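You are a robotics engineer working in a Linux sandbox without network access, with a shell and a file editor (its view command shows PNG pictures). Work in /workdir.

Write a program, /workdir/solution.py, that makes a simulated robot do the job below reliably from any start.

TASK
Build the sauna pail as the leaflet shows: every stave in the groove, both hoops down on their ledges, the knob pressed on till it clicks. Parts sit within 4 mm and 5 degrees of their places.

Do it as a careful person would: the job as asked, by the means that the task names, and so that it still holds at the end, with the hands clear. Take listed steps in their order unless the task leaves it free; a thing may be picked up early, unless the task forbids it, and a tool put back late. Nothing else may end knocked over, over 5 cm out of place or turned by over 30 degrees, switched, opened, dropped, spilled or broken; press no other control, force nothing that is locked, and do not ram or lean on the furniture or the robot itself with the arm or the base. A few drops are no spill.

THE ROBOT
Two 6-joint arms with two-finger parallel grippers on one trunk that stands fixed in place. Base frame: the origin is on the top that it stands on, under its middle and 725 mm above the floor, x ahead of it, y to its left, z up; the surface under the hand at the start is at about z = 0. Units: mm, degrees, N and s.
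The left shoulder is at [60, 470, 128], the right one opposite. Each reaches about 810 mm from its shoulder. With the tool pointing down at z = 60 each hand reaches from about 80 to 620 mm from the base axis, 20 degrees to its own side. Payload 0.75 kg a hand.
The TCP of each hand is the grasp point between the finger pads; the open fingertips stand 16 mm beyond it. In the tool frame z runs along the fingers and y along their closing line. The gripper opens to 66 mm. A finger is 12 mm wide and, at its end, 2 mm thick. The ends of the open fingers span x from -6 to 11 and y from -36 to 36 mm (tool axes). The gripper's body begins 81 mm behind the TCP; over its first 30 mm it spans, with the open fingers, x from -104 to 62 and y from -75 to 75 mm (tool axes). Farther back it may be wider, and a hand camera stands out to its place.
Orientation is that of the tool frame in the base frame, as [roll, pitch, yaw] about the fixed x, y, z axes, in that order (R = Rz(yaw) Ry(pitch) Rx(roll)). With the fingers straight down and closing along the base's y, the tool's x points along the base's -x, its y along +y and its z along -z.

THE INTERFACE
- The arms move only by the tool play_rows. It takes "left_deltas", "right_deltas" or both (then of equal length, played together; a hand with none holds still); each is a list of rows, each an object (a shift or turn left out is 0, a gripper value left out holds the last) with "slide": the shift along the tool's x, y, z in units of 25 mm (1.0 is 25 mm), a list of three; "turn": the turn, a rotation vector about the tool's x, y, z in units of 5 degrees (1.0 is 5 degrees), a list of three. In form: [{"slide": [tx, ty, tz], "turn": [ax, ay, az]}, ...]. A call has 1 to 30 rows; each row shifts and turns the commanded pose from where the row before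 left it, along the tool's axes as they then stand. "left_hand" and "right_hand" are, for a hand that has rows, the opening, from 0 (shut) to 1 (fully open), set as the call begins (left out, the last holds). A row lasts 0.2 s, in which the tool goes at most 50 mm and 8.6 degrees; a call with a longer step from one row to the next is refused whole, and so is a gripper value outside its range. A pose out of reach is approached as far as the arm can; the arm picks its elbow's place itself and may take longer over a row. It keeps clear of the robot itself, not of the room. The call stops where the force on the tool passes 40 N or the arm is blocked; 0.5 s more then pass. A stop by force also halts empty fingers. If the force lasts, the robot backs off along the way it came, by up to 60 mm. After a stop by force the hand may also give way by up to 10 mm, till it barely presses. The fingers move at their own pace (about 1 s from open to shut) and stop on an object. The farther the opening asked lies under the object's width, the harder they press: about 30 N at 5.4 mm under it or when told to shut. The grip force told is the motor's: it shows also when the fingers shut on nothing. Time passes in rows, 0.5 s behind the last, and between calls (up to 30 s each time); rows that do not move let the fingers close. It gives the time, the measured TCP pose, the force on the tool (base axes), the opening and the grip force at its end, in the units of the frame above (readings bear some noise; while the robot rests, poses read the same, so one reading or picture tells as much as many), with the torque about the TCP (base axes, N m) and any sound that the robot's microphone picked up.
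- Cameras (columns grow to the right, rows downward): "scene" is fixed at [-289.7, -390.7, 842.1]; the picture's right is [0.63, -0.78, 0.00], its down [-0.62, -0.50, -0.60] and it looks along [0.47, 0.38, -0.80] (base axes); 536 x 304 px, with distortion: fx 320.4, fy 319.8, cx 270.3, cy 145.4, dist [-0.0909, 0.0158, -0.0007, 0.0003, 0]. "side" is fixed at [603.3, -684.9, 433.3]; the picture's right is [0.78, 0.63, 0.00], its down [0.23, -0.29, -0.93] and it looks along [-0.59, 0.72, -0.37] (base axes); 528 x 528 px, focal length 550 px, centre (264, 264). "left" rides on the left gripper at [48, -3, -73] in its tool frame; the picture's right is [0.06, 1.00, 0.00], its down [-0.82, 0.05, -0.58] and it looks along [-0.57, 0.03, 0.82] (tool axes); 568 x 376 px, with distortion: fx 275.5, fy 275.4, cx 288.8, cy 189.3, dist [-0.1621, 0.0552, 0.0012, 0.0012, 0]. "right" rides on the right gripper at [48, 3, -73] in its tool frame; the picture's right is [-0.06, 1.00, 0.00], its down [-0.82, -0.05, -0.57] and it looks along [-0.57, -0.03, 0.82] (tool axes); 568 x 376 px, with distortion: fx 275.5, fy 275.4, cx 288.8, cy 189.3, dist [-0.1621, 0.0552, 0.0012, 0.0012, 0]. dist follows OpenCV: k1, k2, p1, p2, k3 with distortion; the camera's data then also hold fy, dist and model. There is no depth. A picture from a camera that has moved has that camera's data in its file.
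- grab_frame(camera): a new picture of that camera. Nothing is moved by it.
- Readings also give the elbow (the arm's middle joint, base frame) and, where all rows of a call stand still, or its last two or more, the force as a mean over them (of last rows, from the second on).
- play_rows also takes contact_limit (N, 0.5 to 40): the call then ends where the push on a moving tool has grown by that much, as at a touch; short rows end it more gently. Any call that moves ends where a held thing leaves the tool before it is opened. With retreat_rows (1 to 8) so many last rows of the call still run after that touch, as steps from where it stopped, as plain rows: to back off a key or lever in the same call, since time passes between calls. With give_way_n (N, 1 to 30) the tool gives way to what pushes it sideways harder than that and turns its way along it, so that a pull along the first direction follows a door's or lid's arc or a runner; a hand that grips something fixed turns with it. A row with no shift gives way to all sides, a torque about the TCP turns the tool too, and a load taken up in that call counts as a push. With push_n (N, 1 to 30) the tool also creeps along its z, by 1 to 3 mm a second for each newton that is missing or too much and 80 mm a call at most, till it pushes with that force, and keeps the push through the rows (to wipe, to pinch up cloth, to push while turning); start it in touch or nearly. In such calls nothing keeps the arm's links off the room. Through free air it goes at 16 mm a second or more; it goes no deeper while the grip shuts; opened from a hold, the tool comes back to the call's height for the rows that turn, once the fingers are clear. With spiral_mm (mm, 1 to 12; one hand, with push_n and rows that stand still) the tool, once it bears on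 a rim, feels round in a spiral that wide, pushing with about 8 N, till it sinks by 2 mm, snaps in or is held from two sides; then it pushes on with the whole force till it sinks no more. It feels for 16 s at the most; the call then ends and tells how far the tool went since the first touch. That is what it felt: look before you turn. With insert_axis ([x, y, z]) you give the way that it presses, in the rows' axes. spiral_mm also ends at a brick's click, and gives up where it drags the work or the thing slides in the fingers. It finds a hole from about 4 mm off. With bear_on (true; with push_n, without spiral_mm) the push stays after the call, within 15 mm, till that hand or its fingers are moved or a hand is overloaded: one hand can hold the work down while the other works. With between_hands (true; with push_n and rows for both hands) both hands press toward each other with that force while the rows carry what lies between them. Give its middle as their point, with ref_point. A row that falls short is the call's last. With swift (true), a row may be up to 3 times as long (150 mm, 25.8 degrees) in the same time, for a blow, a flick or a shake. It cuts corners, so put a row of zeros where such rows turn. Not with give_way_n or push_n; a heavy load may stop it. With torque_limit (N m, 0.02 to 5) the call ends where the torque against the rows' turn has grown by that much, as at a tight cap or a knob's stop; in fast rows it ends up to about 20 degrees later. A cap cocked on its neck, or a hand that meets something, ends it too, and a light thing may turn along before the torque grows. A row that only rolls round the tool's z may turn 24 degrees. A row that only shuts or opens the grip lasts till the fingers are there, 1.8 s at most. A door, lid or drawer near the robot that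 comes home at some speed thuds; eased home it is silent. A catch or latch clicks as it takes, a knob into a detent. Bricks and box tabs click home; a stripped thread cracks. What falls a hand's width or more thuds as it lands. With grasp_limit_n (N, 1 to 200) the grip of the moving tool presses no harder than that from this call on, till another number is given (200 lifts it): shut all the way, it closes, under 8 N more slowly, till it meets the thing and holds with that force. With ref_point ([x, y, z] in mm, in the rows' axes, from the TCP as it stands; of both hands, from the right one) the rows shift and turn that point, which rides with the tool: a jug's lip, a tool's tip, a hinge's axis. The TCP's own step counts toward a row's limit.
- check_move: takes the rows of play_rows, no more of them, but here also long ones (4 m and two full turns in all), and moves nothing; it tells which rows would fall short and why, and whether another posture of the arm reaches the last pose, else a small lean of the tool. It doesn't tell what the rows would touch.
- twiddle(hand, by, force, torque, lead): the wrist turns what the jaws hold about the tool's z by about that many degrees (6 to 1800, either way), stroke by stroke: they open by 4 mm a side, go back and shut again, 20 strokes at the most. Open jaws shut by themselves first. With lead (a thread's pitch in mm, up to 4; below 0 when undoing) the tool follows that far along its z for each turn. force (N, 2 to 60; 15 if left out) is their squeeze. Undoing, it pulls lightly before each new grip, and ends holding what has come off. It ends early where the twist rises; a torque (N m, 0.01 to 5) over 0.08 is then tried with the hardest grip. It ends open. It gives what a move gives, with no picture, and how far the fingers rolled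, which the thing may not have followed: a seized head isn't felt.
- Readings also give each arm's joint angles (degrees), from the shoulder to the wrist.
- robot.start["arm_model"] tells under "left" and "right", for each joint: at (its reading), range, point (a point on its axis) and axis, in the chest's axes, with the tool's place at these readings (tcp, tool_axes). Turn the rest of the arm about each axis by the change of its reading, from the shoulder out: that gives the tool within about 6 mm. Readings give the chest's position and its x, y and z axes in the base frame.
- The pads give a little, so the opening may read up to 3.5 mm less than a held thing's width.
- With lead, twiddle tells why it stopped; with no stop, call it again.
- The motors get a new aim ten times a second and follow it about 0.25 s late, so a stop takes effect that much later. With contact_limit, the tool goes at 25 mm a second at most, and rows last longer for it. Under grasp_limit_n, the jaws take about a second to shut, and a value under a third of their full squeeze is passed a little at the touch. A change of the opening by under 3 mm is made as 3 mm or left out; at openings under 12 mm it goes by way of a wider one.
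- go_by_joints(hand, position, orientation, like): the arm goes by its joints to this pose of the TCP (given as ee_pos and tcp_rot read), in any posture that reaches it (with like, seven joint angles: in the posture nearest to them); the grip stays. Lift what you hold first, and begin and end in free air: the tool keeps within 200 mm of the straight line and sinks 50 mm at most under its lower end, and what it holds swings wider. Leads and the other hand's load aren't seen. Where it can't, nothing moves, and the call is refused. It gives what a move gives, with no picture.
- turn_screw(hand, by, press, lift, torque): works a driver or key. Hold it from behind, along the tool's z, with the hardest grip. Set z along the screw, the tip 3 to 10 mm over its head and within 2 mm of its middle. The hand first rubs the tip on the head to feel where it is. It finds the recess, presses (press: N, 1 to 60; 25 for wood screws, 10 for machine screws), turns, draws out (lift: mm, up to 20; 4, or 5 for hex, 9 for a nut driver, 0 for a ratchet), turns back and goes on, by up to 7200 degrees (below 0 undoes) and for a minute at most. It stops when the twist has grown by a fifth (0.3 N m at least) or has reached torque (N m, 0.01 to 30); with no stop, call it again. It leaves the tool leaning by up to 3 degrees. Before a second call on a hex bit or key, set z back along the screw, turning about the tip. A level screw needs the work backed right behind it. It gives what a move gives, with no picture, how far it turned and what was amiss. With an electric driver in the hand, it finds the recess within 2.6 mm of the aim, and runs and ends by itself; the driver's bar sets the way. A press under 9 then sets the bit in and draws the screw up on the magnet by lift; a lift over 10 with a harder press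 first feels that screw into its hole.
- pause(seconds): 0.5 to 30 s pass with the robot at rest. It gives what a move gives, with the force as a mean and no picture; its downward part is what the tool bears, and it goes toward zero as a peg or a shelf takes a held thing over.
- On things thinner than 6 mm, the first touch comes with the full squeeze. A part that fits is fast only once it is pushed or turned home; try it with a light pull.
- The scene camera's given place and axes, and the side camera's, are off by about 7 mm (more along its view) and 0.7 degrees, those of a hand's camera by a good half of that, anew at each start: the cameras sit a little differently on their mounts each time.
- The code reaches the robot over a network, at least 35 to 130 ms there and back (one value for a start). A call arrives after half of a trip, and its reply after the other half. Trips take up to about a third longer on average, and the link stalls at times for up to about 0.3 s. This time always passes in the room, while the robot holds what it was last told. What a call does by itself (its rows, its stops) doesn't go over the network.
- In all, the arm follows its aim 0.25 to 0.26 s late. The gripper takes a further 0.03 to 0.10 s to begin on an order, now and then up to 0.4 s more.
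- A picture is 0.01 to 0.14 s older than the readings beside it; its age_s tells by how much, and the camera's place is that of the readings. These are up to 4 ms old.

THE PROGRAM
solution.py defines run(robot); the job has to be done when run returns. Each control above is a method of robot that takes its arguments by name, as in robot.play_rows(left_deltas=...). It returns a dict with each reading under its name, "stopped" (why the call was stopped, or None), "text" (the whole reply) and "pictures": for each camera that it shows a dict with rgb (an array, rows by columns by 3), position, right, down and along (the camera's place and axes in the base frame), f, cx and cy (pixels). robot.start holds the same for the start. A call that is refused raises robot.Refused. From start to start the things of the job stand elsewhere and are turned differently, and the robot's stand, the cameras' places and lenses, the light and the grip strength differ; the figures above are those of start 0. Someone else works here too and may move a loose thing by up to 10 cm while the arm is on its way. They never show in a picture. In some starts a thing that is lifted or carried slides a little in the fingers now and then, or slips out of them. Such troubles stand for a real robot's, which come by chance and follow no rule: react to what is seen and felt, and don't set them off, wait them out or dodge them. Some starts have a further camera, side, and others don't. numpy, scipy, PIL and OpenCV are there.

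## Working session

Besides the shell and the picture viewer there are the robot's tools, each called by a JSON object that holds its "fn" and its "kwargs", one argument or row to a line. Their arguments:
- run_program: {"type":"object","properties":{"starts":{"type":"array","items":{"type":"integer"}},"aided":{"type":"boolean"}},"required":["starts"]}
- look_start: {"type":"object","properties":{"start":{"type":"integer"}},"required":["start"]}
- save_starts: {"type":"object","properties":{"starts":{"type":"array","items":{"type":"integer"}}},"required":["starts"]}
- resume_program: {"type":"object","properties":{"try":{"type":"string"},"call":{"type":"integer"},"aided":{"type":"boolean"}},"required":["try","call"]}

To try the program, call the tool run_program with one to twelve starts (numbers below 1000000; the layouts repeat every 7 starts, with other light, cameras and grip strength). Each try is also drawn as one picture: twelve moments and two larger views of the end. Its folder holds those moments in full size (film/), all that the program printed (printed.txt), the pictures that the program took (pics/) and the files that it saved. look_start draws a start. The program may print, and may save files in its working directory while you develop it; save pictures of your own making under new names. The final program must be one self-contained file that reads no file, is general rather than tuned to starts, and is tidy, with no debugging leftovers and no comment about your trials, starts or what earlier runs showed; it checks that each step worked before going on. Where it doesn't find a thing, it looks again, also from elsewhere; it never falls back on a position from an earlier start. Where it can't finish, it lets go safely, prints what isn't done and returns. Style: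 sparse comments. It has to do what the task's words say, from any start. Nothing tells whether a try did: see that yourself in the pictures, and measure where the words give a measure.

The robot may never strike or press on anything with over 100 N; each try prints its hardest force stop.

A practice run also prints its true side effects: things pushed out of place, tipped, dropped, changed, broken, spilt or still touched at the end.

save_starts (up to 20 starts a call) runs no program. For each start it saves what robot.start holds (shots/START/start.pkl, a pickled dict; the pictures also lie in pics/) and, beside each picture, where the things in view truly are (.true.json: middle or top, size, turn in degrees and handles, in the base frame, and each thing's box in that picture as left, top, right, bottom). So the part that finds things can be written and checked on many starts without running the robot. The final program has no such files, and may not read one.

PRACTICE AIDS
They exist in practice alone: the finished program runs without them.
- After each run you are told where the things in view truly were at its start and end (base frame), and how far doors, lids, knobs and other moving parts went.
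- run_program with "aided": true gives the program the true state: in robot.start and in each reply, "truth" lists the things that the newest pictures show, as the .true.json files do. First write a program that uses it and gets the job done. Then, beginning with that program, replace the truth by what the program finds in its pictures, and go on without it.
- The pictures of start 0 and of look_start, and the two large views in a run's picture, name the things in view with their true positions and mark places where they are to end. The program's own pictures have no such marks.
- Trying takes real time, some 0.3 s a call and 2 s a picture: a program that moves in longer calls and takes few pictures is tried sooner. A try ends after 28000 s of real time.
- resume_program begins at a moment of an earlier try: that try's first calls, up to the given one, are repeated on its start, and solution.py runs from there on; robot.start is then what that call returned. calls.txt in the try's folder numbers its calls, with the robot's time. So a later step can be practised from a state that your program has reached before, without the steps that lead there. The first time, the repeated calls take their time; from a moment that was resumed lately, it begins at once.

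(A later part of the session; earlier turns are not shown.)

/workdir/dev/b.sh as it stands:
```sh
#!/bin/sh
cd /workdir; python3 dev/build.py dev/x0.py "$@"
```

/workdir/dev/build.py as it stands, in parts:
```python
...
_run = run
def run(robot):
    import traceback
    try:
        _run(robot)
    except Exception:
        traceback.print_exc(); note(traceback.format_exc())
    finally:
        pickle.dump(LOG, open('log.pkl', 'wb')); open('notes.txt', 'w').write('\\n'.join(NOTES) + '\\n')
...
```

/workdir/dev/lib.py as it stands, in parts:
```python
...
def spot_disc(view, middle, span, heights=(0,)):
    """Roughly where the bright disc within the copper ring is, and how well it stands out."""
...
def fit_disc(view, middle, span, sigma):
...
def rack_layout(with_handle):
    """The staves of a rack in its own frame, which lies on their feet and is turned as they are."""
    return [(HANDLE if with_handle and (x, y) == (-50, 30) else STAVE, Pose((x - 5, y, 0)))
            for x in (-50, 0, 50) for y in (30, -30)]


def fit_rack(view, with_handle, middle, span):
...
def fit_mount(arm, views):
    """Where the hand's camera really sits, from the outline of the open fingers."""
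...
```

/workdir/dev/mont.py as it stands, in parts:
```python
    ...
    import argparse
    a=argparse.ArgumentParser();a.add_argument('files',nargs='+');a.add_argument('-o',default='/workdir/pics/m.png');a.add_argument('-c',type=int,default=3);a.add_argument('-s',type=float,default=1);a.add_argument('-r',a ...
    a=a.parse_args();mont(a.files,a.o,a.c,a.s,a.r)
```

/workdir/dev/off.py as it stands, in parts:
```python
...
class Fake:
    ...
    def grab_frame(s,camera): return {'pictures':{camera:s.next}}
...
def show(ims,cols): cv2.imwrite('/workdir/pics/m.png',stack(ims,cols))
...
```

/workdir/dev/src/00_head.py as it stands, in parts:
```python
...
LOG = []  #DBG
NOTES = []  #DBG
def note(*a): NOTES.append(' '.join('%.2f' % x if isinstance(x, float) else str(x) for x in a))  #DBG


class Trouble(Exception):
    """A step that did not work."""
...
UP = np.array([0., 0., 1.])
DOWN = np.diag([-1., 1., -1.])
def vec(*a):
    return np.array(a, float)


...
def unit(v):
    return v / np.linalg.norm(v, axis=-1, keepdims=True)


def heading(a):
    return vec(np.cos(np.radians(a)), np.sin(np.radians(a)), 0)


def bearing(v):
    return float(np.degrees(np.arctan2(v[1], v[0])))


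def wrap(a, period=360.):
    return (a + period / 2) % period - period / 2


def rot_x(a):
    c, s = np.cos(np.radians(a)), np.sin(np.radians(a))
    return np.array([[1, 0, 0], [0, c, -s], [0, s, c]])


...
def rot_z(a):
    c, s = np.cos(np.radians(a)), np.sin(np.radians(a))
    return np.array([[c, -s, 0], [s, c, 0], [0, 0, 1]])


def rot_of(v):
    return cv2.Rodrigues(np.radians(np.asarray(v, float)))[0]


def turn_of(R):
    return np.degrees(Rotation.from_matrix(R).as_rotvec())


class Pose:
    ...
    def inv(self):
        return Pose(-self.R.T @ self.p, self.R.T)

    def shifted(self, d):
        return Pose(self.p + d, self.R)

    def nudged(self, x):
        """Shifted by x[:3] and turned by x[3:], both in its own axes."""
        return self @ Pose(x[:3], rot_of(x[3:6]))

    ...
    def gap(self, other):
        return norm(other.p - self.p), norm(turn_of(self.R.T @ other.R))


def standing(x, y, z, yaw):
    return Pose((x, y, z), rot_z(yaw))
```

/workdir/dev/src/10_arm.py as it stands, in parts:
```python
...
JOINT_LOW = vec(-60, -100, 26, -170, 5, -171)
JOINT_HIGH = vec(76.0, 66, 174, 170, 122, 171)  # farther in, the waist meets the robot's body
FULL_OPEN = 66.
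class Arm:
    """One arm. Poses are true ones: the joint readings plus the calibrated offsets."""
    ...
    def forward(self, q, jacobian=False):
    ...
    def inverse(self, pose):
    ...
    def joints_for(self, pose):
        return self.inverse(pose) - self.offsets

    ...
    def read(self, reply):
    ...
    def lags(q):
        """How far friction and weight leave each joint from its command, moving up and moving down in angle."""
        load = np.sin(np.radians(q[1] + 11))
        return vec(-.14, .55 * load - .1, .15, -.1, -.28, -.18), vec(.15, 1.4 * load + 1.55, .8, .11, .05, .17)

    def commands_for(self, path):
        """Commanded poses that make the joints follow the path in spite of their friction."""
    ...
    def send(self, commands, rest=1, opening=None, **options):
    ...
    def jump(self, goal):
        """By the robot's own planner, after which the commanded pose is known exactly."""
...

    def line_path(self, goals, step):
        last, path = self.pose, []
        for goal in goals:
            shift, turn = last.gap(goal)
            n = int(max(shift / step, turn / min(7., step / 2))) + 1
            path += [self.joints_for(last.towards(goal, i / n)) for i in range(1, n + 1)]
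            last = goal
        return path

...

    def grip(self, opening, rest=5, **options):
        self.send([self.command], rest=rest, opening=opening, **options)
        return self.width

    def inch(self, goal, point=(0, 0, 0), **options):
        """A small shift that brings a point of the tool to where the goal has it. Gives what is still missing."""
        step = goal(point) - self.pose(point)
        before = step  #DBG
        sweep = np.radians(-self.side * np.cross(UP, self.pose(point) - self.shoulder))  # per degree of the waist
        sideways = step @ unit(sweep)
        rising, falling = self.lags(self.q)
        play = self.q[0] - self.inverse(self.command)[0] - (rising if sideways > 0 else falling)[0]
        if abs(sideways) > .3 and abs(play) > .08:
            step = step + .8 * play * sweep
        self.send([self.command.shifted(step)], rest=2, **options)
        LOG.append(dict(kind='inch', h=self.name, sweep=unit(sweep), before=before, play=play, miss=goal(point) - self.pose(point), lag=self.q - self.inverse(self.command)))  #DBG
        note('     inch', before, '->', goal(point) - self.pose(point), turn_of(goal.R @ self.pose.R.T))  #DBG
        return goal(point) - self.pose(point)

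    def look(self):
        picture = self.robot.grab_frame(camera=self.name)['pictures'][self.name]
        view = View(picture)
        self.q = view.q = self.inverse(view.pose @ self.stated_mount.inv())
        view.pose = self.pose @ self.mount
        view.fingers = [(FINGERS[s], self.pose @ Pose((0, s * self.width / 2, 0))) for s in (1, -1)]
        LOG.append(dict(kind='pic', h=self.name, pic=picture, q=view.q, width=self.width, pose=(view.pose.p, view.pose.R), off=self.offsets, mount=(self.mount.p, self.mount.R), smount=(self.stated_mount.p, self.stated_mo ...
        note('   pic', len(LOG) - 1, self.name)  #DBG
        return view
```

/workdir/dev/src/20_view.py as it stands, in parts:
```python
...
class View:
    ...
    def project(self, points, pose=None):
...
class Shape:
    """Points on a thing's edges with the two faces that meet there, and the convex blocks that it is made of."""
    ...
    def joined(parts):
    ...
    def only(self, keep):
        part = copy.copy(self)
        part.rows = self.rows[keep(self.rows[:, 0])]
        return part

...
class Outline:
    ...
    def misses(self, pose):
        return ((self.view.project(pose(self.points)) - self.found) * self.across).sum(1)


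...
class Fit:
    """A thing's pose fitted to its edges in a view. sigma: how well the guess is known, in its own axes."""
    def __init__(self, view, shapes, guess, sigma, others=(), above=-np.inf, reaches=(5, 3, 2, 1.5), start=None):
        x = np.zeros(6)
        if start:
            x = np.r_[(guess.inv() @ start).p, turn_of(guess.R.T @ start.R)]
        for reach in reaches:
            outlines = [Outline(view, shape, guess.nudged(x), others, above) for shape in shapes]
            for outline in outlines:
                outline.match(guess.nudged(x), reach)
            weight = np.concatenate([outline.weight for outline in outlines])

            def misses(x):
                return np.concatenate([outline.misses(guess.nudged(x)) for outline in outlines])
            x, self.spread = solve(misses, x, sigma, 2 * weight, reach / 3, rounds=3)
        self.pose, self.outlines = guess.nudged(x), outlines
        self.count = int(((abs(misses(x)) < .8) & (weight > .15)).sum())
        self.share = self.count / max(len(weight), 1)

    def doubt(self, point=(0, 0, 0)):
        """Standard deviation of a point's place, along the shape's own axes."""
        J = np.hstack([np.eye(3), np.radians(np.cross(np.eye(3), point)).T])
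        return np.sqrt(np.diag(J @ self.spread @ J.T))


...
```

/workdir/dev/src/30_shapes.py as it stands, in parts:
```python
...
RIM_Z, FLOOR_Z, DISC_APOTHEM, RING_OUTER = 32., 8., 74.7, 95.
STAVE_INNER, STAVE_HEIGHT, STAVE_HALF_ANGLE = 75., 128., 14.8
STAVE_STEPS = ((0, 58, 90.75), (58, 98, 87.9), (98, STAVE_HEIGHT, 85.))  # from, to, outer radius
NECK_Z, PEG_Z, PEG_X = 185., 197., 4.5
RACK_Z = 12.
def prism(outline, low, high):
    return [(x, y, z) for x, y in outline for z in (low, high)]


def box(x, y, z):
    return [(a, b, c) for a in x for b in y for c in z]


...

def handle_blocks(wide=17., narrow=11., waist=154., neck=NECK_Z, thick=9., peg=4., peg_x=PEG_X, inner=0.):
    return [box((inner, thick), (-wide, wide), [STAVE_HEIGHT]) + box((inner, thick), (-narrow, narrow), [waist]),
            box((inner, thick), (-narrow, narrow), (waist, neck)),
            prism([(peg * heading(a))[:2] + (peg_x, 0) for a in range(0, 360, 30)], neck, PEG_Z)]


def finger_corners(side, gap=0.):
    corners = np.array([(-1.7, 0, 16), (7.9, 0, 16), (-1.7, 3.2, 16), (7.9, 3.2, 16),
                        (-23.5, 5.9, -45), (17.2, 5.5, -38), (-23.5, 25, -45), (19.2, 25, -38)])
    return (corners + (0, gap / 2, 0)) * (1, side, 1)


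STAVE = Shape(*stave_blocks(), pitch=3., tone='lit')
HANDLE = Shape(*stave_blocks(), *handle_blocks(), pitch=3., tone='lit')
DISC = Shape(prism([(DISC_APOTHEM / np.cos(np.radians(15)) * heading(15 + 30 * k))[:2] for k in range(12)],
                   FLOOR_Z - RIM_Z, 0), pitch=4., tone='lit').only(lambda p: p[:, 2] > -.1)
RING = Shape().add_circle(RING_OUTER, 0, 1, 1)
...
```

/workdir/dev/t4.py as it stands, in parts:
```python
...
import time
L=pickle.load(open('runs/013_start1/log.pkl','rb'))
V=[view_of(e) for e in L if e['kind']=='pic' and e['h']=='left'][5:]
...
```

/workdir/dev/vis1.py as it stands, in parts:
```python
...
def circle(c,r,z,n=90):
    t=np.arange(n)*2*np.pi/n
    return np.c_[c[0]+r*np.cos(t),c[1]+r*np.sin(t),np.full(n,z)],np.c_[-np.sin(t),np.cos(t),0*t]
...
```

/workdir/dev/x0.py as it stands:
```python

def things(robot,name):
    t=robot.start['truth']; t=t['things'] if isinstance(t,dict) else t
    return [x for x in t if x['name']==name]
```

View /workdir/pics/m.png

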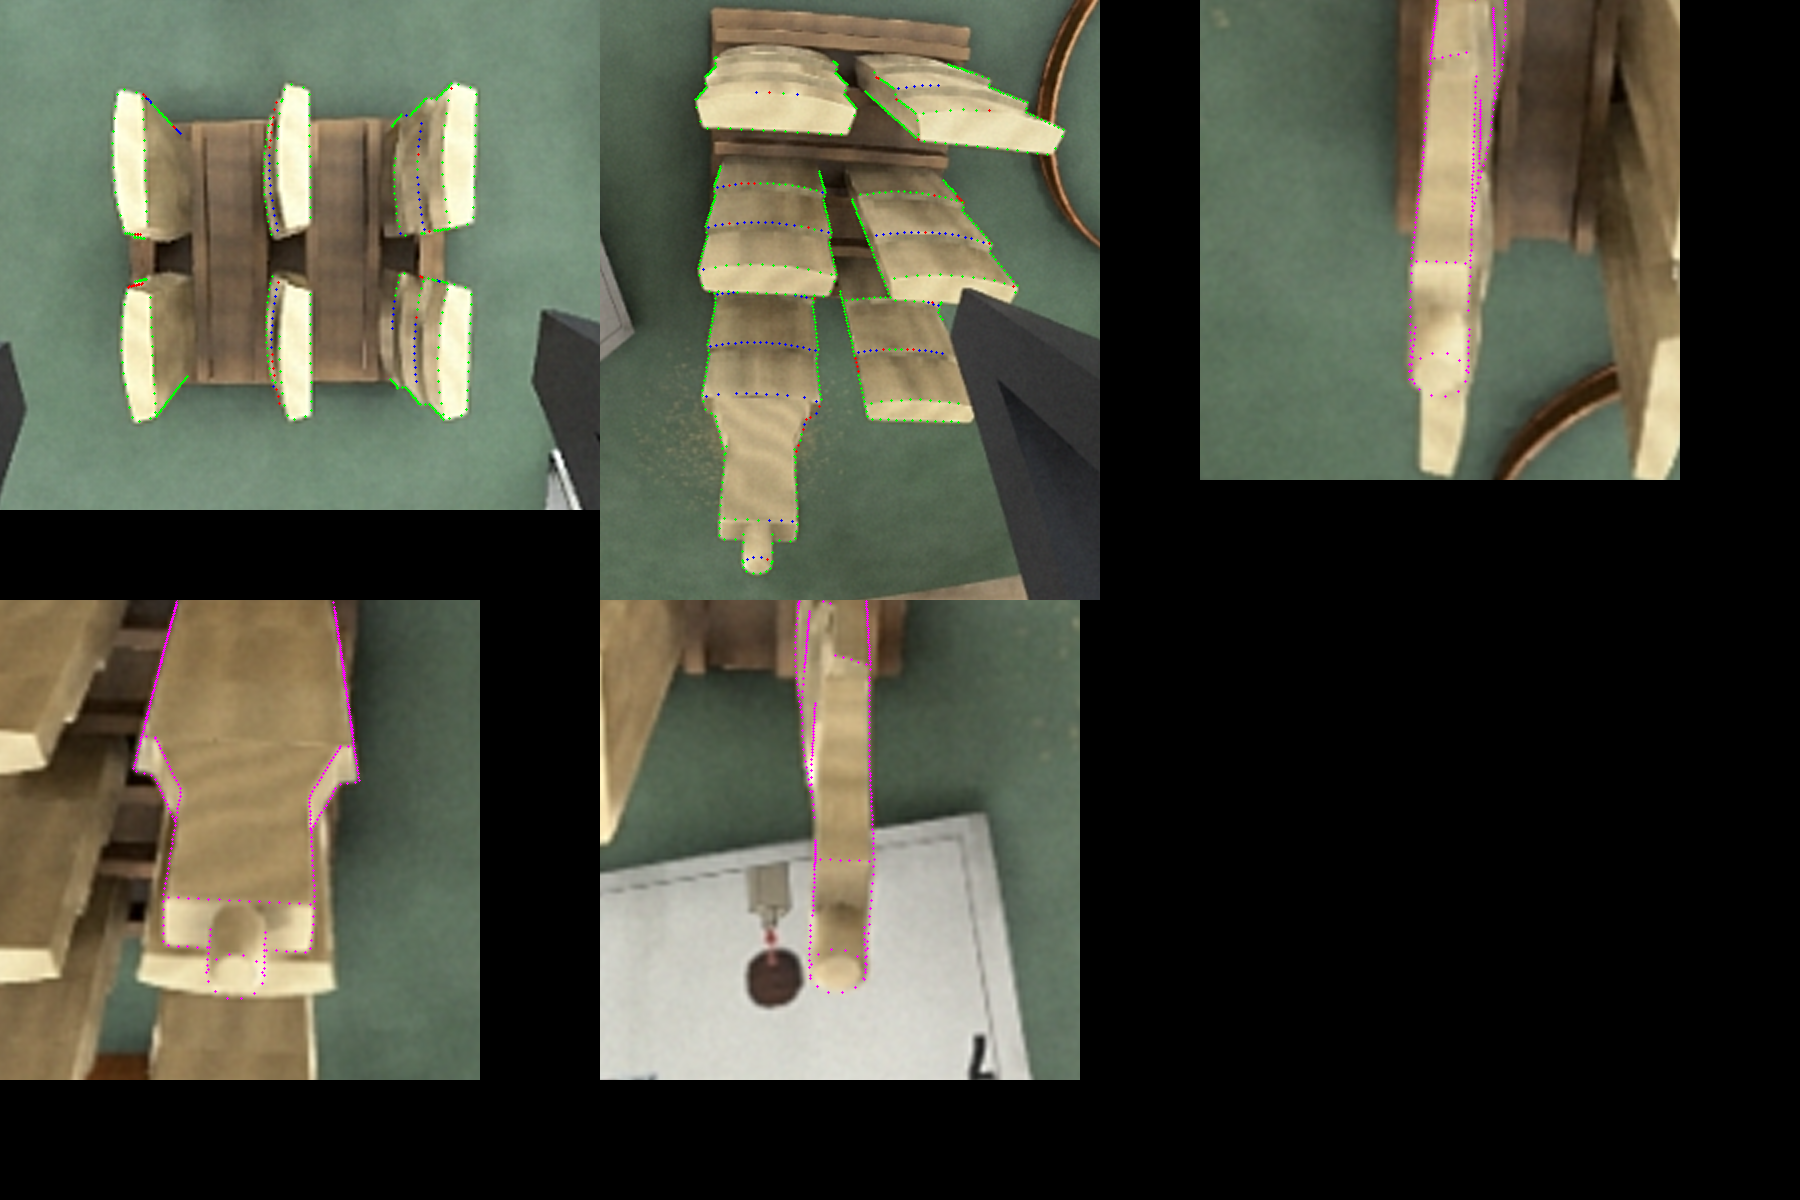

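```bash
cd /workdir; python3 - <<'E'
s=open('dev/src/30_shapes.py').read()
a=s.index('def handle_blocks'); b=s.index('def finger_corners')
s=s[:a]+'''def handle_blocks():
    thick = (0, 2 * PEG_X)
    return [box(thick, (-17.5, 17.5), [STAVE_HEIGHT]) + box(thick, (-11, 11), [150]), box(thick, (-11, 11), (150, NECK_Z)),
            prism([(4 * heading(a))[:2] + (PEG_X, 0) for a in range(0, 360, 30)], NECK_Z, PEG_Z)]


'''+s[b:]
s=s.replace("185., 197., 4.5","185., 197., 4.35")
open('dev/src/30_shapes.py','w').write(s)

s=open('dev/src/10_arm.py').read()
a=s.index('    def line_path('); b=s.index('    def grip(')
s=s[:a]+'''    def path(self, goals, step=20.):
        """Joint angles along straight lines through the goals, rolling the way round that the wrist allows."""
        last, path = self.pose, []
        for goal in goals:
            change = self.joints_for(goal) - self.joints_for(last)
            roll = self.side * (change[5] - change[0])
            unrolled = Pose(goal.p, rot_z(-roll) @ goal.R)
            shift, turn = last.gap(unrolled)
            n = int(max(shift / step, (turn + abs(roll)) / min(7., step / 2))) + 1
            for t in np.arange(1, n + 1) / n:
                between = last.towards(unrolled, t)
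                path.append(self.joints_for(Pose(between.p, rot_z(t * roll) @ between.R)))
            last = goal
        return path

    def line(self, *goals, step=20., **options):
        path = self.path(goals, step)
        if min(min((q - JOINT_LOW).min(), (JOINT_HIGH - q).min()) for q in path) < -1: note('   !! path beyond limits', np.min(path, 0), np.max(path, 0))  #DBG
        return self.send(self.commands_for(path), **options)

    def within_reach(self, pose, toward):
        """The pose, drawn level toward a point as far as needed."""
        way = (toward - pose.p) * (1, 1, 0)
        return next((p for p in (pose.shifted(t * way) for t in np.linspace(0, 1, 30)) if self.slack(p) > 2), pose.shifted(way))

'''+s[b:]
a=s.index('    def inch('); b=s.index('    def look(')
s=s[:a]+'''    def inch(self, goal, point, shift, gain=.5, **options):
        """A small shift that also takes out a share of what a point of the tool now misses of its goal."""
        miss = goal(point) - self.pose(point)
        sweep = np.radians(-self.side * np.cross(UP, self.pose(point) - self.shoulder))  # per degree of the waist
        sideways = miss @ unit(sweep)
        rising, falling = self.lags(self.q)
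        play = self.q[0] - self.inverse(self.command)[0] - (rising if sideways > 0 else falling)[0]
        play *= .7 * (abs(sideways) > .35 and abs(play) > .08)
        done = self.send([self.command.shifted(shift + gain * miss + play * sweep)], rest=2, **options)
        note('     inch', shift, '->', self.pose(point) - goal(point) - shift, turn_of(self.pose.R @ goal.R.T))  #DBG
        return done

    def lower(self, goal, point, heights):
        """To the first height above the goal, then down to the others in short, corrected steps."""
        self.line(goal.shifted(heights[0] * UP), step=10, rest=2)
        for i, (high, low) in enumerate(zip(heights, heights[1:])):
            self.inch(goal.shifted(high * UP), point, (low - high) * UP, .5 if i else .8)

'''+s[b:]
open('dev/src/10_arm.py','w').write(s)
s=open('dev/src/20_view.py').read()
s=s.replace("""        self.share = self.count / max(len(weight), 1)
""","""        self.share = self.count / max(len(weight), 1)
        if hasattr(view, 'n'): LOG.append(dict(kind='fit', n=view.n, uv=np.concatenate([view.project(self.pose(o.points)) for o in outlines]), miss=misses(x), weight=weight, pose=(self.pose.p, self.pose.R), guess=(guess.p, guess.R)))  #DBG
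""")
open('dev/src/20_view.py','w').write(s)
s=open('dev/src/10_arm.py').read()
s=s.replace("        note('   pic', len(LOG) - 1, self.name)  #DBG","        view.n = len(LOG) - 1; note('   pic', len(LOG) - 1, self.name, 'call', CALLS[0])  #DBG")
open('dev/src/10_arm.py','w').write(s)
s=open('dev/src/00_head.py').read().replace("NOTES = []  #DBG\n","NOTES = []  #DBG\nCALLS = [0]  #DBG\n"); open('dev/src/00_head.py','w').write(s)
s=open('dev/build.py').read()
s=s.replace("""    try:
        _run(robot)
""","""    class Counted:
        def __getattr__(self, k):
            a = getattr(robot, k)
            if k in ('start', 'Refused'): return a
            def f(**kw):
                r = a(**kw); CALLS[0] += 1
                if 'truth' in r: LOG.append(dict(kind='truth', truth=r['truth']))
                heard = [l for l in r['text'].split('\\\\n') if 'sound' in l or 'heard' in l]
                if heard: note('   ~~', heard)
                return r
            return f
    try:
        _run(Counted())
""")
open('dev/build.py','w').write(s)
E
cat > dev/src/50_cell.py <<'E'


# ---------------------------------------------------------------- the job

SLOT_RADIUS = 75.1
FOOT = vec(8, 0, 0)  # the middle of a stave's foot
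CARRY_Z = 155.  # a foot at this height passes over every plain stave


def leaning(towards, tilt, yaw):
    """The tool's axes: turned by yaw from straight down, then with the wrist tipped toward a bearing."""
    return rot_of(tilt * heading(towards + 90)) @ rot_z(yaw) @ DOWN


def stave_grip(shape, side, tilt):
    """The tool in a stave's frame, pinching its faces, with camera and wrist toward one side of it."""
    x, z = (5, 122) if shape is STAVE else (PEG_X, 160)
    return Pose((x, side * tilt * .12, z), leaning(90 * side, tilt, 90 * side - 180))


def at_height(pose, z):
    return pose.shifted((z - pose.p[2]) * UP)


def level(pose, z):
    return standing(*pose.p[:2], z, bearing(pose.R[:, 0]))


class Job:
    def __init__(self, robot):
        self.robot = robot
        self.left, self.right = self.arms = Arm(robot, 'left'), Arm(robot, 'right')
        self.pail = None
        self.racked = {arm: [] for arm in self.arms}  # shape and pose of each stave still to be taken
        self.placed = {}  # slot: shape and pose in the pail's frame

    def scene(self):
        picture = self.robot.grab_frame(camera='scene')['pictures']['scene']
        LOG.append(dict(kind='scene', pic=picture)); note('   scene', len(LOG) - 1)  #DBG
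        return View(picture)

    def park(self, arm):
        goal = Pose((250, 400 * arm.side, 310), DOWN)
        arm.line(arm.within_reach(at_height(arm.pose, max(arm.pose.p[2], 250)), goal.p), goal, step=35, opening=FULL_OPEN)

    def vantage(self, arm, target, axes, distance, above=12.):
        """The tool's pose from which its camera sees the target, so many degrees above the picture's middle."""
        camera = axes @ arm.mount.R
        return Pose(target - distance * camera @ rot_x(above)[:, 2], camera) @ arm.mount.inv()

    def standing_staves(self):
        return [(shape, self.pail @ pose) for shape, pose in self.placed.values()] + sum(self.racked.values(), [])

    # ------------------------------------------------------------ getting ready

    def calibrate(self):
        for arm in self.arms:
            arm.jump(arm.pose.shifted(30 * UP))
            self.park(arm)
        middle, score = spot_disc(self.scene(), vec(190, 0, RIM_Z), 220)
        note('scene disc', middle, score)  #DBG
        sightings = []
        for arm in self.arms:
            views, own = [], []
            for towards, tilt, yaw in ((20, 22, 0), (70, 30, 45), (60, 25, 100), (20, 28, 60), (-10, 32, 5),
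                                       (10, 30, -45), (45, 22, -90), (75, 30, -30)):
                goals = (self.vantage(arm, middle, leaning(towards * arm.side, t, yaw * arm.side), 275, 14)
                         for t in (tilt, tilt + 7, tilt + 14))
                goal = next((goal for goal in goals if arm.slack(goal) > 0 and goal.p[2] > 170), None)
                if goal:
                    if not views:
                        arm.line(at_height(goal, 280), step=35)
                    arm.line(goal, step=30, rest=2)
                    views.append(arm.look())
            arm.mount = fit_mount(arm, views) or arm.mount
            arm.line(arm.within_reach(at_height(arm.pose, 270), arm.shoulder + (250, 0, 0)), step=30)
            self.park(arm)
            for view in views:
                view.pose = arm.forward(view.q) @ arm.mount
                fit = fit_disc(view, middle, 110, (30, 30, 20, 6, 6, 15))
                note('  disc', (fit.share, fit.count) if fit else None)  #DBG
                if fit:
                    own.append((arm, view.q, view.pose.inv() @ fit.pose))
            arm.offsets = calibrate(own)[1][arm][:6]
            sightings += own
        pail, corrections, _ = calibrate(sightings)
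        self.pail = standing(*pail.p, wrap(bearing(pail.R[:, 0]), 30))
        for arm in self.arms:
            arm.offsets, arm.mount = corrections[arm][:6], arm.mount.nudged(corrections[arm][6:])

    def find_rack(self, arm):
        middle = vec(250, 0, RACK_Z + STAVE_HEIGHT) + vec(0, 190 if arm is self.left else -290, 0)
        for shift, yaw in ((0, 0), (0, 60), (60, -30), (-60, 20)):
            target = middle + (0, shift, 0)
            goal = self.vantage(arm, target, leaning(30 * arm.side, 10, yaw * arm.side), 230, 18)
            arm.line(arm.within_reach(goal, arm.shoulder + (200, 0, 0)), step=30, rest=2)
            fit = fit_rack(arm.look(), arm is self.left, target, 120)
            if fit:
                rack = level(fit.pose, RACK_Z)
                self.racked[arm] = [(shape, rack @ pose) for shape, pose in rack_layout(arm is self.left)]
                return
        raise Trouble(f'the {arm.name} rack was not found')

    def slot(self, k):
        return Pose(R=rot_z(30 * k)) @ Pose((SLOT_RADIUS, 0, FLOOR_Z - RIM_Z))

    def see_pail(self, view, held=()):
        """Brings the pail's pose up to date from a close view."""
        disc = DISC.only(lambda p: ~np.isin(np.round(np.arctan2(p[:, 1], p[:, 0]) * 6 / np.pi) % 12, list(self.placed)))
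        others = [*self.standing_staves(), *held]
        guess = level(self.pail, RIM_Z)
        fit = Fit(view, [disc, RING], guess, (3, 3, 1.5, .4, .4, 1.5), others, reaches=(6, 4, 2.5, 1.5))
        note('   pail', fit.share, fit.count, fit.pose.p, turn_of(fit.pose.R), '+-', fit.doubt())  #DBG
        if fit.share > .6 and fit.count > 25:
            self.pail = fit.pose
            return True
        return False

    def move_pail(self):
        """Draws the empty pail a little away from the trunk, so that the arms reach every slot."""
        start, arm = self.pail, self.right
        yaw = bearing(start.R[:, 0])
        turn = min(15 - yaw, 24)
        goal = standing(start.p[0] + np.clip(250 - start.p[0], 0, 41), start.p[1] + turn / 3, RIM_Z, yaw + turn)
        for _ in range(3):
            grip = Pose(R=rot_z(-25 - bearing(self.pail.R[:, 0]))) @ Pose((93.1, 0, 5), leaning(0, 0, 90))
            above = (level(self.pail, RIM_Z) @ grip).shifted(150 * UP)
            arm.line(above, step=30, opening=40, rest=2)
            self.see_pail(arm.look())
            shift, turn = level(self.pail, RIM_Z).gap(goal)
            note('drag', shift, turn)  #DBG
            if shift < 6 and turn < 3:
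                break
            pail = level(self.pail, RIM_Z)
            arm.line((pail @ grip).shifted(35 * UP), opening=14)
            arm.lower(pail @ grip, vec(0, 0, 12), (20, 14, 0))
            note('width', arm.grip(0))  #DBG
            arm.line(goal @ grip, step=5, rest=2)
            self.pail = arm.pose @ grip.inv()
            arm.grip(14)
            arm.line(arm.pose.shifted(30 * UP), step=10)
        arm.line(at_height(arm.pose, 250), step=30)
        self.park(arm)

    # ------------------------------------------------------------ staves

    def plan_stave(self, arm, k):
        """Which stave to take for a slot, and how to hold it."""
        shape, slot = HANDLE if k == 0 else STAVE, level(self.pail, RIM_Z) @ self.slot(k)
        options = []
        for side, tilt in itertools.product((1, -1), range(0, 37, 2)):
            if k in (1, 2, 10, 11) and side != arm.side or k in (1, 11) and tilt < 12:
                continue  # the hand has to lean away from the handle
            grip = stave_grip(shape, side, tilt)
            slack = min(arm.slack(slot @ Pose(shift) @ grip) for shift in ((0, 0, 0), (15, 0, 50), (0, 0, 70)))
            for item in self.racked[arm]:
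                if item[0] is shape:
                    both = min(slack, *(arm.slack((item[1] @ grip).shifted(z * UP)) for z in (0, 145)))
                    waist = arm.joints_for(item[1] @ grip)[0]
                    cost = abs(tilt - 10) + 8 * ((k + side) % 12 in self.placed) + 20 * max(2.5 - both, 0) - side * waist / 20
                    options.append((cost, both, item, grip, side, tilt))
        cost, slack, item, grip, side, tilt = min(options, key=lambda option: option[0])
        note('== slot', k, arm.name, 'side', side, 'tilt', tilt, 'slack', slack, item[1].p)  #DBG
        return item, grip

    def take_stave(self, arm, item, grip):
        shape, pose = item
        others = [other for other in self.standing_staves() if other is not item]
        clear = 32 if shape is STAVE else 60
        above = (pose @ grip).shifted(clear * UP)
        arm.line(at_height(above, max(above.p[2], 235)), above, step=30, opening=36, rest=2)
        fit = Fit(arm.look(), [shape], pose, (3, 3, 2, .7, .7, 3), others, above=35, reaches=(10, 6, 3, 1.5))
        note('   rack stave', fit.share, fit.count, (pose.inv() @ fit.pose).p, turn_of(pose.R.T @ fit.pose.R))  #DBG
        if fit.share < .5:
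            raise Trouble('the stave is not in its place')
        arm.lower(fit.pose @ grip, vec(0, 0, 8), (10, 5, 0))
        held = arm.pose.inv() @ fit.pose
        held = held.shifted((grip.inv()(grip.p) - held(grip.p)) * (0, 1, 0))
        width = arm.grip(0)
        note('   width', width)  #DBG
        self.racked[arm].remove(item)
        arm.line(arm.pose.shifted(22 * UP), step=6)
        arm.line(at_height(fit.pose, CARRY_Z) @ grip, rest=2)
        return self.in_hand(arm, arm.look(), shape, held)

    def in_hand(self, arm, view, shape, held):
        """Where the stave sits in the fingers now."""
        pivot = Pose((0, 0, 115))
        fit = Fit(view, [Shape.joined([(shape, pivot.inv())])], arm.pose @ held @ pivot, (1, 2, 2, 2, 1, 1), reaches=(6, 4, 2.5, 1.5))
        now = arm.pose.inv() @ fit.pose @ pivot.inv()
        note('   in hand', fit.share, fit.count, (held.inv() @ now).p, turn_of(held.R.T @ now.R), '+-', fit.doubt((0, 0, -115)))  #DBG
        return now

    def see_neighbours(self, view, k, held):
        """How far along the groove the stave should stand from its slot's middle."""
        aside = {}
        for side in (1, -1):
            j = (k + side) % 12
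            if j in self.placed:
                self.see_placed(view, j, held)
                aside[side] = (self.slot(j).inv() @ self.placed[j][1])(vec(5, 0, 60))[1]
        note('   aside', aside)  #DBG
        if len(aside) == 2:
            return (aside[1] + aside[-1]) / 2
        return sum(side * min(side * value, 0) for side, value in aside.items())

    def see_placed(self, view, k, held=()):
        shape, pose = self.placed[k]
        others = [(s, self.pail @ p) for j, (s, p) in self.placed.items() if j != k] + list(held)
        fit = Fit(view, [shape], self.pail @ pose, (.5, 1, 1, .3, .5, .5), others, above=RIM_Z + 3)
        now = self.slot(k).inv() @ self.pail.inv() @ fit.pose
        note('   placed', k, fit.share, fit.count, now.p, turn_of(now.R))  #DBG
        if fit.share > .5 and fit.count > 15:
            self.placed[k] = shape, self.pail.inv() @ fit.pose
            return True
        return False

    def set_stave(self, arm, k, shape, held):
        def tool(out, aside, height):
            """With the foot so far out from the slot, along it and above the rim."""
            return self.pail @ self.slot(k) @ Pose((out, aside, RIM_Z - FLOOR_Z + height)) @ held.inv()

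        home = arm.pose.p
        arm.line(arm.within_reach(tool(18, 0, CARRY_Z - RIM_Z), home), step=25)
        for attempt in range(5):
            arm.line(tool(15, 0, 22), step=15, rest=2)
            view = arm.look()
            held = self.in_hand(arm, view, shape, held)
            blocking = [(shape, arm.pose @ held)]
            self.see_pail(view, blocking)
            aside = self.see_neighbours(view, k, blocking)
            out = .5 + (0, 0, .6, -.6, 1.2)[attempt]
            arm.line(tool(out + 4, aside, 16), step=8)
            rim, foot = tool(out, aside, 0), held(FOOT)
            arm.lower(rim, foot, (11, 7, 4, 1.5))
            note('   at rim', (self.pail @ self.slot(k)).inv()(arm.pose(foot)) - FOOT - (0, 0, 24))  #DBG
            view = arm.look(); self.see_pail(view, [(shape, arm.pose @ self.in_hand(arm, view, shape, held))]); note('   at rim', (self.pail @ self.slot(k)).inv()(arm.pose(foot)) - FOOT - (0, 0, 24))  #DBG
            arm.inch(rim.shifted(1.5 * UP), foot, -6 * UP, .3)
            if rim.p[2] - arm.pose.p[2] < 3:
                arm.inch(arm.pose, foot, -3 * UP)
            note('   depth', rim.p[2] - arm.pose.p[2], (self.pail @ self.slot(k)).inv()(arm.pose(foot)) - FOOT)  #DBG
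            if rim.p[2] - arm.pose.p[2] > 3:
                break
            arm.line(tool(out, aside, 12), step=8)
        else:
            raise Trouble(f'the stave for slot {k} does not enter the groove')
        seated = tool(0, aside, 1.5 + FLOOR_Z - RIM_Z)
        for share in (.5, 1):
            depth = arm.pose(foot)[2] - seated(foot)[2]
            arm.inch(seated.shifted(depth * UP), foot, -share * depth * UP)
        view = arm.look()
        held = self.in_hand(arm, view, shape, held)
        note('   seated', (self.pail @ self.slot(k)).inv()(arm.pose(held(FOOT))) - FOOT)  #DBG
        arm.grip(28)
        self.placed[k] = shape, self.slot(k) @ Pose((0, aside, 0))
        arm.line(arm.pose.shifted((45 if shape is STAVE else 65) * UP), step=12, rest=2)
        view = arm.look()
        self.see_pail(view)
        self.see_placed(view, k)
        arm.line(arm.within_reach(at_height(arm.pose, 240), home), step=25)

    def stave(self, arm, k):
        item, grip = self.plan_stave(arm, k)
        self.set_stave(arm, k, item[0], self.take_stave(arm, item, grip))
E
cat >> dev/x0.py <<'E'

def save(J,tag):
    P=lambda p:(p.p,p.R); nm=lambda s:'h' if s is HANDLE else 's'
    d=dict(pail=P(J.pail),placed={k:(nm(s),P(p)) for k,(s,p) in J.placed.items()},racked={a.name:[(nm(s),P(p)) for s,p in v] for a,v in J.racked.items()},
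      arms={a.name:dict(off=a.offsets,mount=P(a.mount),smount=P(a.stated_mount),cmd=P(a.command),opening=a.opening,reply={k:v for k,v in a.reply.items() if k not in('pictures','truth')}) for a in J.arms},calls=CALLS[0],
      start={k:v for k,v in J.robot.start.items() if k!='truth'})
    pickle.dump(d,open('state_%s.pkl'%tag,'wb')); note('saved',tag,'call',CALLS[0])

def load(robot,path):
    d=pickle.load(open(path,'rb')); sh=lambda n:HANDLE if n=='h' else STAVE
    class R0: start=d['start']
    J=Job(R0()); J.robot=robot; CALLS[0]=d['calls']
    for a in J.arms:
        e=d['arms'][a.name]; a.robot=robot; a.offsets=e['off']; a.mount=Pose(*e['mount']); a.command=Pose(*e['cmd']); a.opening=e['opening']; a.read(e['reply'])
        J.racked[a]=[(sh(n),Pose(*p)) for n,p in d['racked'][a.name]]
    J.pail=Pose(*d['pail']); J.placed={k:(sh(n),Pose(*p)) for k,(n,p) in d['placed'].items()}
    return J
E
cat > dev/x5.py <<'E'

def run(robot):
    J=Job(robot); J.calibrate(); L,R=J.arms; save(J,'cal')
    J.find_rack(R); J.move_pail(); J.find_rack(L); save(J,'ready')
    for k in (0,1,2,3,4,5): J.stave(L,k); save(J,k)
    J.park(L)
    for k in (6,7,11,10,8,9): J.stave(R,k); save(J,k)
    J.park(R); save(J,'staves')
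E
dev/b.sh dev/x5.py
cat > dev/sh.py <<'E'
from off import *
import argparse,glob
a=argparse.ArgumentParser(); a.add_argument('run'); a.add_argument('n',nargs='+',type=int); a.add_argument('-s',type=float,default=1); a.add_argument('-c',type=int,default=3); a.add_argument('-b',type=int,nargs=4); a.add_argument('-p',action='store_true'); a.add_argument('-g',type=float,default=1); a=a.parse_args()
L=pickle.load(open(glob.glob('/workdir/runs/%s*'%a.run)[0]+'/log.pkl','rb')); ims=[]
for n in a.n:
    im=cv2.resize(np.asarray(L[n]['pic']['rgb']),None,fx=a.s,fy=a.s,interpolation=cv2.INTER_CUBIC)[...,::-1]; im=(255*(im/255)**a.g).astype(np.uint8).copy()
    for f in L:
        if f['kind']=='fit' and f['n']==n and not a.p:
            for u,m,w in zip(f['uv'],f['miss'],f['weight']): cv2.circle(im,tuple(((u+.5)*a.s-.5).round().astype(int).tolist()),1 if a.s>1.4 else 0,(255,0,0) if w<.15 else (0,255,0) if abs(m)<.8 else (0,0,255),-1)
    if a.b: b=[int(x*a.s) for x in a.b]; im=im[b[1]:b[3],b[0]:b[2]].copy()
    cv2.putText(im,str(n),(3,14),0,.5,(0,255,255)); ims.append(im)
show(ims,min(a.c,len(ims)))
E
```

```text
(no output)
```

{"fn": "run_program", "kwargs": {
  "starts": [1],
  "aided": true
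}}

```text
start 1: the program ran to its end; ended at 618 s after 421 calls; force stops 0; side effects: none; picture: runs/018_start1/film.png
truly, at the start (base frame, mm): pail bottom middle [207.0, -26.0, 16.0], turned -95.0 degrees; handle stave middle [319.0, 233.0, 111.0], turned -106.0 degrees; stave middle [306.0, 185.0, 76.0], turned -106.0 degrees; stave middle [292.0, 137.0, 76.0], turned -106.0 degrees; stave middle [261.0, 249.0, 76.0], turned -106.0 degrees; stave middle [248.0, 201.0, 76.0], turned -106.0 degrees; stave middle [234.0, 153.0, 76.0], turned -106.0 degrees; stave middle [323.0, -232.0, 76.0], turned -93.0 degrees; stave middle [321.0, -282.0, 76.0], turned -93.0 degrees; stave middle [319.0, -332.0, 76.0], turned -93.0 degrees; stave middle [263.0, -229.0, 76.0], turned -93.0 degrees; stave middle [261.0, -279.0, 76.0], turned -93.0 degrees; stave middle [259.0, -329.0, 76.0], turned -93.0 degrees; copper hoop middle [73.0, 193.0, 9.0], turned -90.0 degrees; black hoop middle [71.0, -279.0, 9.0], turned -100.0 degrees; grip knob middle [67.0, -137.0, 14.0], turned -73.0 degrees
truly, at the end (base frame, mm): pail bottom middle [246.0, -22.0, 16.0], turned -74.0 degrees; handle stave middle [326.0, 2.0, 105.0], turned 17.0 degrees; stave middle [166.0, 0.0, 70.0], turned 166.0 degrees; stave middle [266.0, 58.0, 70.0], turned 75.0 degrees; stave middle [187.0, 37.0, 70.0], turned 135.0 degrees; stave middle [224.0, 58.0, 70.0], turned 105.0 degrees; stave middle [303.0, 38.0, 70.0], turned 46.0 degrees; stave middle [228.0, -104.0, 70.0], turned -104.0 degrees; stave middle [307.0, -78.0, 70.0], turned -43.0 degrees; stave middle [327.0, -41.0, 70.0], turned -14.0 degrees; stave middle [165.0, -44.0, 70.0], turned -164.0 degrees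; stave middle [188.0, -82.0, 70.0], turned -134.0 degrees; stave middle [270.0, -102.0, 70.0], turned -74.0 degrees; copper hoop middle [73.0, 193.0, 9.0], turned -90.0 degrees; black hoop middle [71.0, -279.0, 9.0], turned -100.0 degrees; grip knob middle [67.0, -137.0, 14.0], turned -73.0 degrees
```

```bash
cd /workdir; grep -v "inch" runs/018_start1/notes.txt | grep -v "^  disc (\|^calib [0-9] \|pic [0-9][0-9]\? " | head -90
```

```text
   scene 9
scene disc [205.  -27.5  32. ] 1.3584135
   !! path beyond limits [ 28.26 -24.26  11.23   1.06 105.81  28.64] [ 62.72  45.15  98.38  26.49 123.57  77.56]
mount left 0.99 89 [ 0.86 -1.4  -2.96] [0.02 0.14 0.3 ]
   left [-0.09 -0.05 -0.34  3.82  1.01  1.61  0.2  -0.02  0.07 -0.02  0.04  0.01] +- [1.97 0.17 0.18 0.12 0.17 0.46]
mount right 0.99 89 [-3.63  0.85  4.5 ] [-0.26  0.3  -0.1 ]
   right [ 0.08  0.23  0.01 -4.15  0.46 -5.42  0.03  0.22  0.29 -0.17  0.02  0.  ] +- [1.97 0.17 0.19 0.11 0.16 0.46]
calib 13 [0.2  0.09 0.19 0.11 0.11 0.06] [204.04 -29.21  32.  ] -4.39
   left [-1.14 -0.06 -0.34  3.81  0.94  1.79  0.13 -0.08  0.12 -0.02  0.02  0.  ] +- [0.16 0.17 0.18 0.12 0.15 0.39]
   right [ 1.56  0.22  0.02 -4.15  0.42 -5.27  0.11  0.18  0.36 -0.18  0.03  0.01] +- [0.18 0.17 0.19 0.11 0.14 0.39]
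saved cal call 37
rack 0.76710796 0.73 470 [ 289.26 -281.62   11.89] [ -0.4    0.07 -92.4 ]
   pail 1.00 103 [204.11 -28.43  32.18] [ 0.27  0.26 -4.29] +- [0.13 0.35 0.35]
drag 41.33 19.29
width 3.40
   pic 118 right call 51
   pail 1.00 97 [243.41 -25.35  32.13] [ 0.22  0.17 16.55] +- [0.18 0.32 0.34]
drag 3.07 1.55
   pic 127 left call 55
rack 0.76820666 0.79 611 [275.56 192.14  12.42] [  -0.     -0.24 -105.36]
saved ready call 55
== slot 0 left side 1 tilt 10 slack 5.22 [319.06 237.23  12.  ]
   pic 134 left call 58
   rack stave 0.83 131 [-0.91  0.72  0.44] [ 0.25  0.24 -0.16]
   width 7.80
   pic 149 left call 65
   in hand 0.71 133 [ 1.28 -1.27 -0.94] [-0.06 -0.37  0.77] +- [0.11 0.35 0.23]
   pic 156 left call 68
   in hand 0.72 133 [-0.65  0.25  2.2 ] [-0.03  0.23 -0.04] +- [0.13 0.25 0.27]
   pail 0.72 84 [242.78 -27.65  31.64] [ 0.07 -0.5  16.81] +- [0.29 0.53 0.71]
   aside {}
   at rim [0.59 0.86 0.11]
   pic 170 left call 74
   in hand 0.66 120 [-0.23 -0.27 -0.3 ] [-0.01  0.09 -0.2 ] +- [0.13 0.23 0.34]
   pail 0.88 99 [242.55 -27.18  31.83] [-0.1   0.11 16.74] +- [0.17 0.37 0.43]
   at rim [0.06 1.55 0.58]
   depth 5.87 [ 0.91 -0.08 18.83]
   pic 180 left call 78
   in hand 0.58 106 [-0.21 -0.14  0.49] [ 0.08  0.08 -0.36] +- [0.15 0.36 0.25]
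   seated [0.21 1.57 1.29]
   pic 187 left call 81
   pail 0.90 103 [242.39 -27.4   32.01] [-0.25  0.06 16.79] +- [0.19 0.39 0.55]
   placed 0 0.70 114 [-0.05  0.8  -0.66] [-0.14 -0.05  0.35]
saved 0 call 82
== slot 1 left side 1 tilt 12 slack 11.57 [234.71 156.7   12.  ]
   pic 195 left call 84
   rack stave 0.87 83 [-0.8  -0.47  0.54] [0.18 0.19 0.05]
   width 9.00
   pic 210 left call 91
   in hand 0.83 104 [0.05 1.05 1.54] [-0.14  0.16 -0.1 ] +- [0.14 0.23 0.29]
   pic 217 left call 94
   in hand 0.82 104 [0.14 0.39 1.73] [-0.02 -0.08  0.1 ] +- [0.12 0.2  0.37]
   pail 0.88 82 [242.98 -27.44  32.46] [-0.29 -0.14 16.76] +- [0.29 0.5  0.55]
   placed 0 0.94 45 [ 0.18  1.28 -0.87] [-0.17 -0.13  0.18]
   aside {-1: np.float64(1.4684916819657559)}
   at rim [-0.03  1.16  3.57]
   pic 232 left call 100
   in hand 0.66 84 [ 0.23 -0.47 -1.75] [ 0.06 -0.14  0.15] +- [0.16 0.21 0.3 ]
   pail 0.80 74 [242.64 -27.41  32.38] [ 0.02 -0.27 17.  ] +- [0.29 0.35 0.43]
   at rim [0.08 1.41 2.98]
   depth 5.23 [ 0.53  0.45 18.41]
   pic 244 left call 105
   in hand 0.57 73 [ 0.27  0.1  -0.07] [ 0.23 -0.27 -0.33] +- [0.19 0.3  0.43]
   seated [0.69 1.7  1.27]
   pic 251 left call 108
   pail 0.81 75 [242.94 -27.49  32.13] [-0.    0.12 16.8 ] +- [0.27 0.34 0.44]
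   placed 1 0.71 82 [ 0.18  2.56 -0.59] [-0.07  0.14  0.63]
saved 1 call 109
== slot 2 left side 1 tilt 10 slack 6.89 [292.56 140.8   12.  ]
   pic 259 left call 111
   rack stave 0.88 107 [-0.54  0.28  1.44] [ 0.3   0.15 -0.12]
   width 8.70
   pic 274 left call 118
   in hand 0.82 98 [ 1.41 -1.26  1.11] [-0.72 -0.45 -0.2 ] +- [0.14 0.22 0.33]
   pic 281 left call 121
   in hand 0.75 91 [-0.29 -0.01 -0.5 ] [ 0.18  0.03 -0.55] +- [0.18 0.25 0.7 ]
   pail 0.81 65 [243.12 -27.2   32.79] [-0.15 -0.21 16.87] +- [0.41 0.34 0.54]
   placed 1 0.86 31 [ 0.38  2.27 -0.46] [0.01 0.06 0.95]
   aside {-1: np.float64(2.3419224537545467)}
   at rim [-1.45  1.02  1.65]
   pic 296 left call 127
   in hand 0.70 86 [-0.02 -0.23 -0.36] [0.02 0.05 0.06] +- [0.19 0.26 0.74]
   pail 0.73 62 [242.92 -27.61  32.62] [ 0.16 -0.42 17.03] +- [0.38 0.19 0.4 ]
   at rim [-1.32  1.33  1.43]
   depth 3.66 [ 0.41  1.45 19.98]
   pic 306 left call 131
   in hand 0.63 77 [ 0.21  0.14 -0.68] [ 0.87 -0.07  0.17] +- [0.2  0.58 0.81]
   seated [0.63 1.88 1.63]
   pic 313 left call 134
   pail 0.87 74 [243.39 -27.87  31.94] [-0.2  -0.16 16.87] +- [0.35 0.18 0.41]
```

```bash
cd /workdir; grep "slot\|depth\|seated\|!!\|~~\|aside\|width" runs/018_start1/notes.txt | sed -n '12,100p' | tr -d '\n' | sed 's/==/\n==/g; s/  */ /g; s/np.float64//g'; echo; grep "  pail" runs/018_start1/notes.txt | tail -26; grep saved runs/018_start1/notes.txt | tail -3
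```

```text
 seated [0.69 1.7 1.27]
== slot 2 left side 1 tilt 10 slack 6.89 [292.56 140.8 12. ] width 8.70 aside {-1: (2.3419224537545467)} depth 3.66 [ 0.41 1.45 19.98] seated [0.63 1.88 1.63]
== slot 3 left side 1 tilt 6 slack 2.95 [247.96 204.91 12. ] width 9.00 aside {-1: (2.2450998583491892)} depth 4.88 [-0.21 1.46 18.85] seated [0.43 1.07 2.98]
== slot 4 left side -1 tilt 10 slack 3.73 [261.2 253.13 12. ] width 9.00 aside {-1: (1.643654836742224)} depth 5.07 [-0.76 1.19 19.1 ] seated [ 1.31 -2.87 2.46]
== slot 5 left side -1 tilt 34 slack 2.80 [305.81 189.02 12. ] width 9.00 aside {-1: (0.7057652857994974)} depth -7.62 [-5.29 8.88 32.99] aside {-1: (0.7057652857994974)} depth -3.75 [-2.48 6.99 28.3 ] aside {-1: (0.7057652857994974)} depth 8.01 [ 0.92 -2.63 16.48] seated [ 1.27 -2.74 0.9 ]
== slot 6 right side 1 tilt 12 slack 2.91 [ 261.59 -225.41 12. ] width 8.70 aside {-1: (-1.02980872366136)} depth 3.35 [-0.39 -1.03 20.65] seated [-0.68 0.52 1.3 ]
== slot 7 right side 1 tilt 10 slack 9.71 [ 259.5 -275.36 12. ] width 9.00 aside {-1: (1.2372431141368878)} depth -0.69 [-5.65 -2.56 24.67] aside {-1: (1.0530390379337191)} depth -0.78 [-4.02 -2.9 24.77] aside {-1: (0.8874185205510939)} depth 3.45 [ 0.59 -0.98 20.53] seated [-0.46 0.83 1.18]
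== slot 11 right side -1 tilt 12 slack 20.60 [ 317.35 -327.84 12. ] width 9.00 aside {1: (0.522860730625549)} depth 3.94 [ 0.34 -0.06 20.08] seated [ 0.91 -0.01 5.31]
== slot 10 right side -1 tilt 10 slack 18.22 [ 319.44 -277.88 12. ] width 9.00 aside {1: (0.7426664255899268)} depth 4.40 [ 0.17 -0.34 19.61] seated [ 0.86 -0.4 -0.24]
== slot 8 right side 1 tilt 10 slack 14.62 [ 321.54 -227.92 12. ] width 8.70 aside {-1: (1.0306368871711358)} depth 5.93 [-0.67 1.58 18.04] seated [-0.35 2.5 1.6 ]
== slot 9 right side 1 tilt 10 slack 15.85 [ 257.4 -325.32 12. ] width 8.70 aside {1: (0.5594781736995524), -1: (2.492876970778558)} depth 5.42 [ 0.1 2.92 18.55] seated [0.77 1.79 3.19]
   pail 0.76 50 [242.85 -26.14  31.51] [ 0.32 -0.33 17.09] +- [0.58 1.19 0.93]
   pail 0.78 52 [242.08 -24.87  31.75] [ 0.25 -0.35 16.64] +- [0.41 0.92 0.78]
   pail 0.68 44 [243.11 -26.66  30.81] [ 0.74 -0.25 16.58] +- [0.55 1.27 1.  ]
   pail 0.77 53 [242.2  -24.88  31.82] [ 0.33 -0.26 16.58] +- [0.44 1.07 0.91]
   pail 1.00 13 [243.31 -24.68  32.59] [ 0.01 -0.11 16.56] +- [0.69 0.57 1.19]
   pail 1.00 20 [243.53 -24.79  32.12] [ 0.06 -0.16 16.53] +- [0.18 0.46 0.57]
   pail 0.88 14 [243.77 -24.87  32.3 ] [-0.01 -0.02 16.23] +- [0.22 0.52 0.73]
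   pail 1.00 4 [242.33 -24.31  32.03] [-0.   -0.   16.68] +- [2.61 1.56 1.49]
   pail 1.00 13 [243.59 -24.71  31.83] [ 0.02  0.   16.79] +- [0.56 0.73 1.46]
   pail 1.00 4 [242.28 -24.54  32.02] [-0.    0.   16.55] +- [2.61 1.56 1.49]
   pail 1.00 11 [243.39 -24.12  31.93] [ 0.01 -0.   16.81] +- [0.57 0.8  1.46]
   pail 1.00 3 [242.28 -24.53  32.02] [-0.    0.   16.39] +- [2.61 1.59 1.49]
   pail 1.00 8 [243.76 -25.09  31.8 ] [ 0.02 -0.01 16.87] +- [0.69 0.89 1.46]
   pail 1.00 7 [243.71 -24.93  31.86] [ 0.01 -0.01 16.73] +- [0.67 0.97 1.47]
   pail 1.00 2 [242.58 -25.24  31.97] [ 0.    0.   16.51] +- [2.62 1.59 1.49]
   pail 0.88 7 [242.53 -25.31  31.95] [ 0.    0.   16.54] +- [1.   1.   1.46]
   pail 1.00 11 [242.81 -25.46  31.95] [ 0.    0.   16.39] +- [0.69 0.83 1.47]
   pail 1.00 3 [242.27 -25.11  31.99] [ 0.    0.   16.58] +- [3.   0.53 1.49]
   pail 1.00 9 [241.93 -25.01  31.95] [ 0.    0.   16.57] +- [1.2  0.37 1.46]
   pail 0.91 10 [241.81 -25.35  32.01] [-0.    0.01 16.78] +- [1.   0.39 1.47]
   pail 1.00 4 [242.29 -25.19  31.98] [ 0.    0.   16.38] +- [3.   0.49 1.49]
   pail 1.00 11 [243.36 -24.68  31.87] [ 0.01 -0.   16.58] +- [0.85 0.35 1.46]
   pail 1.00 10 [243.71 -24.86  31.85] [ 0.01  0.   16.57] +- [0.89 0.41 1.47]
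   pail 0.00 0 [242.2  -24.88  32.  ] [ 0.    0.   16.58] +- [3.  3.  1.5]
   pail 1.00 7 [242.98 -24.62  31.93] [ 0.01 -0.   16.58] +- [1.62 0.23 1.48]
   pail 1.00 8 [242.87 -24.95  31.96] [ 0.01  0.   16.58] +- [1.43 0.21 1.48]
saved 8 call 393
saved 9 call 419
saved staves call 421
```

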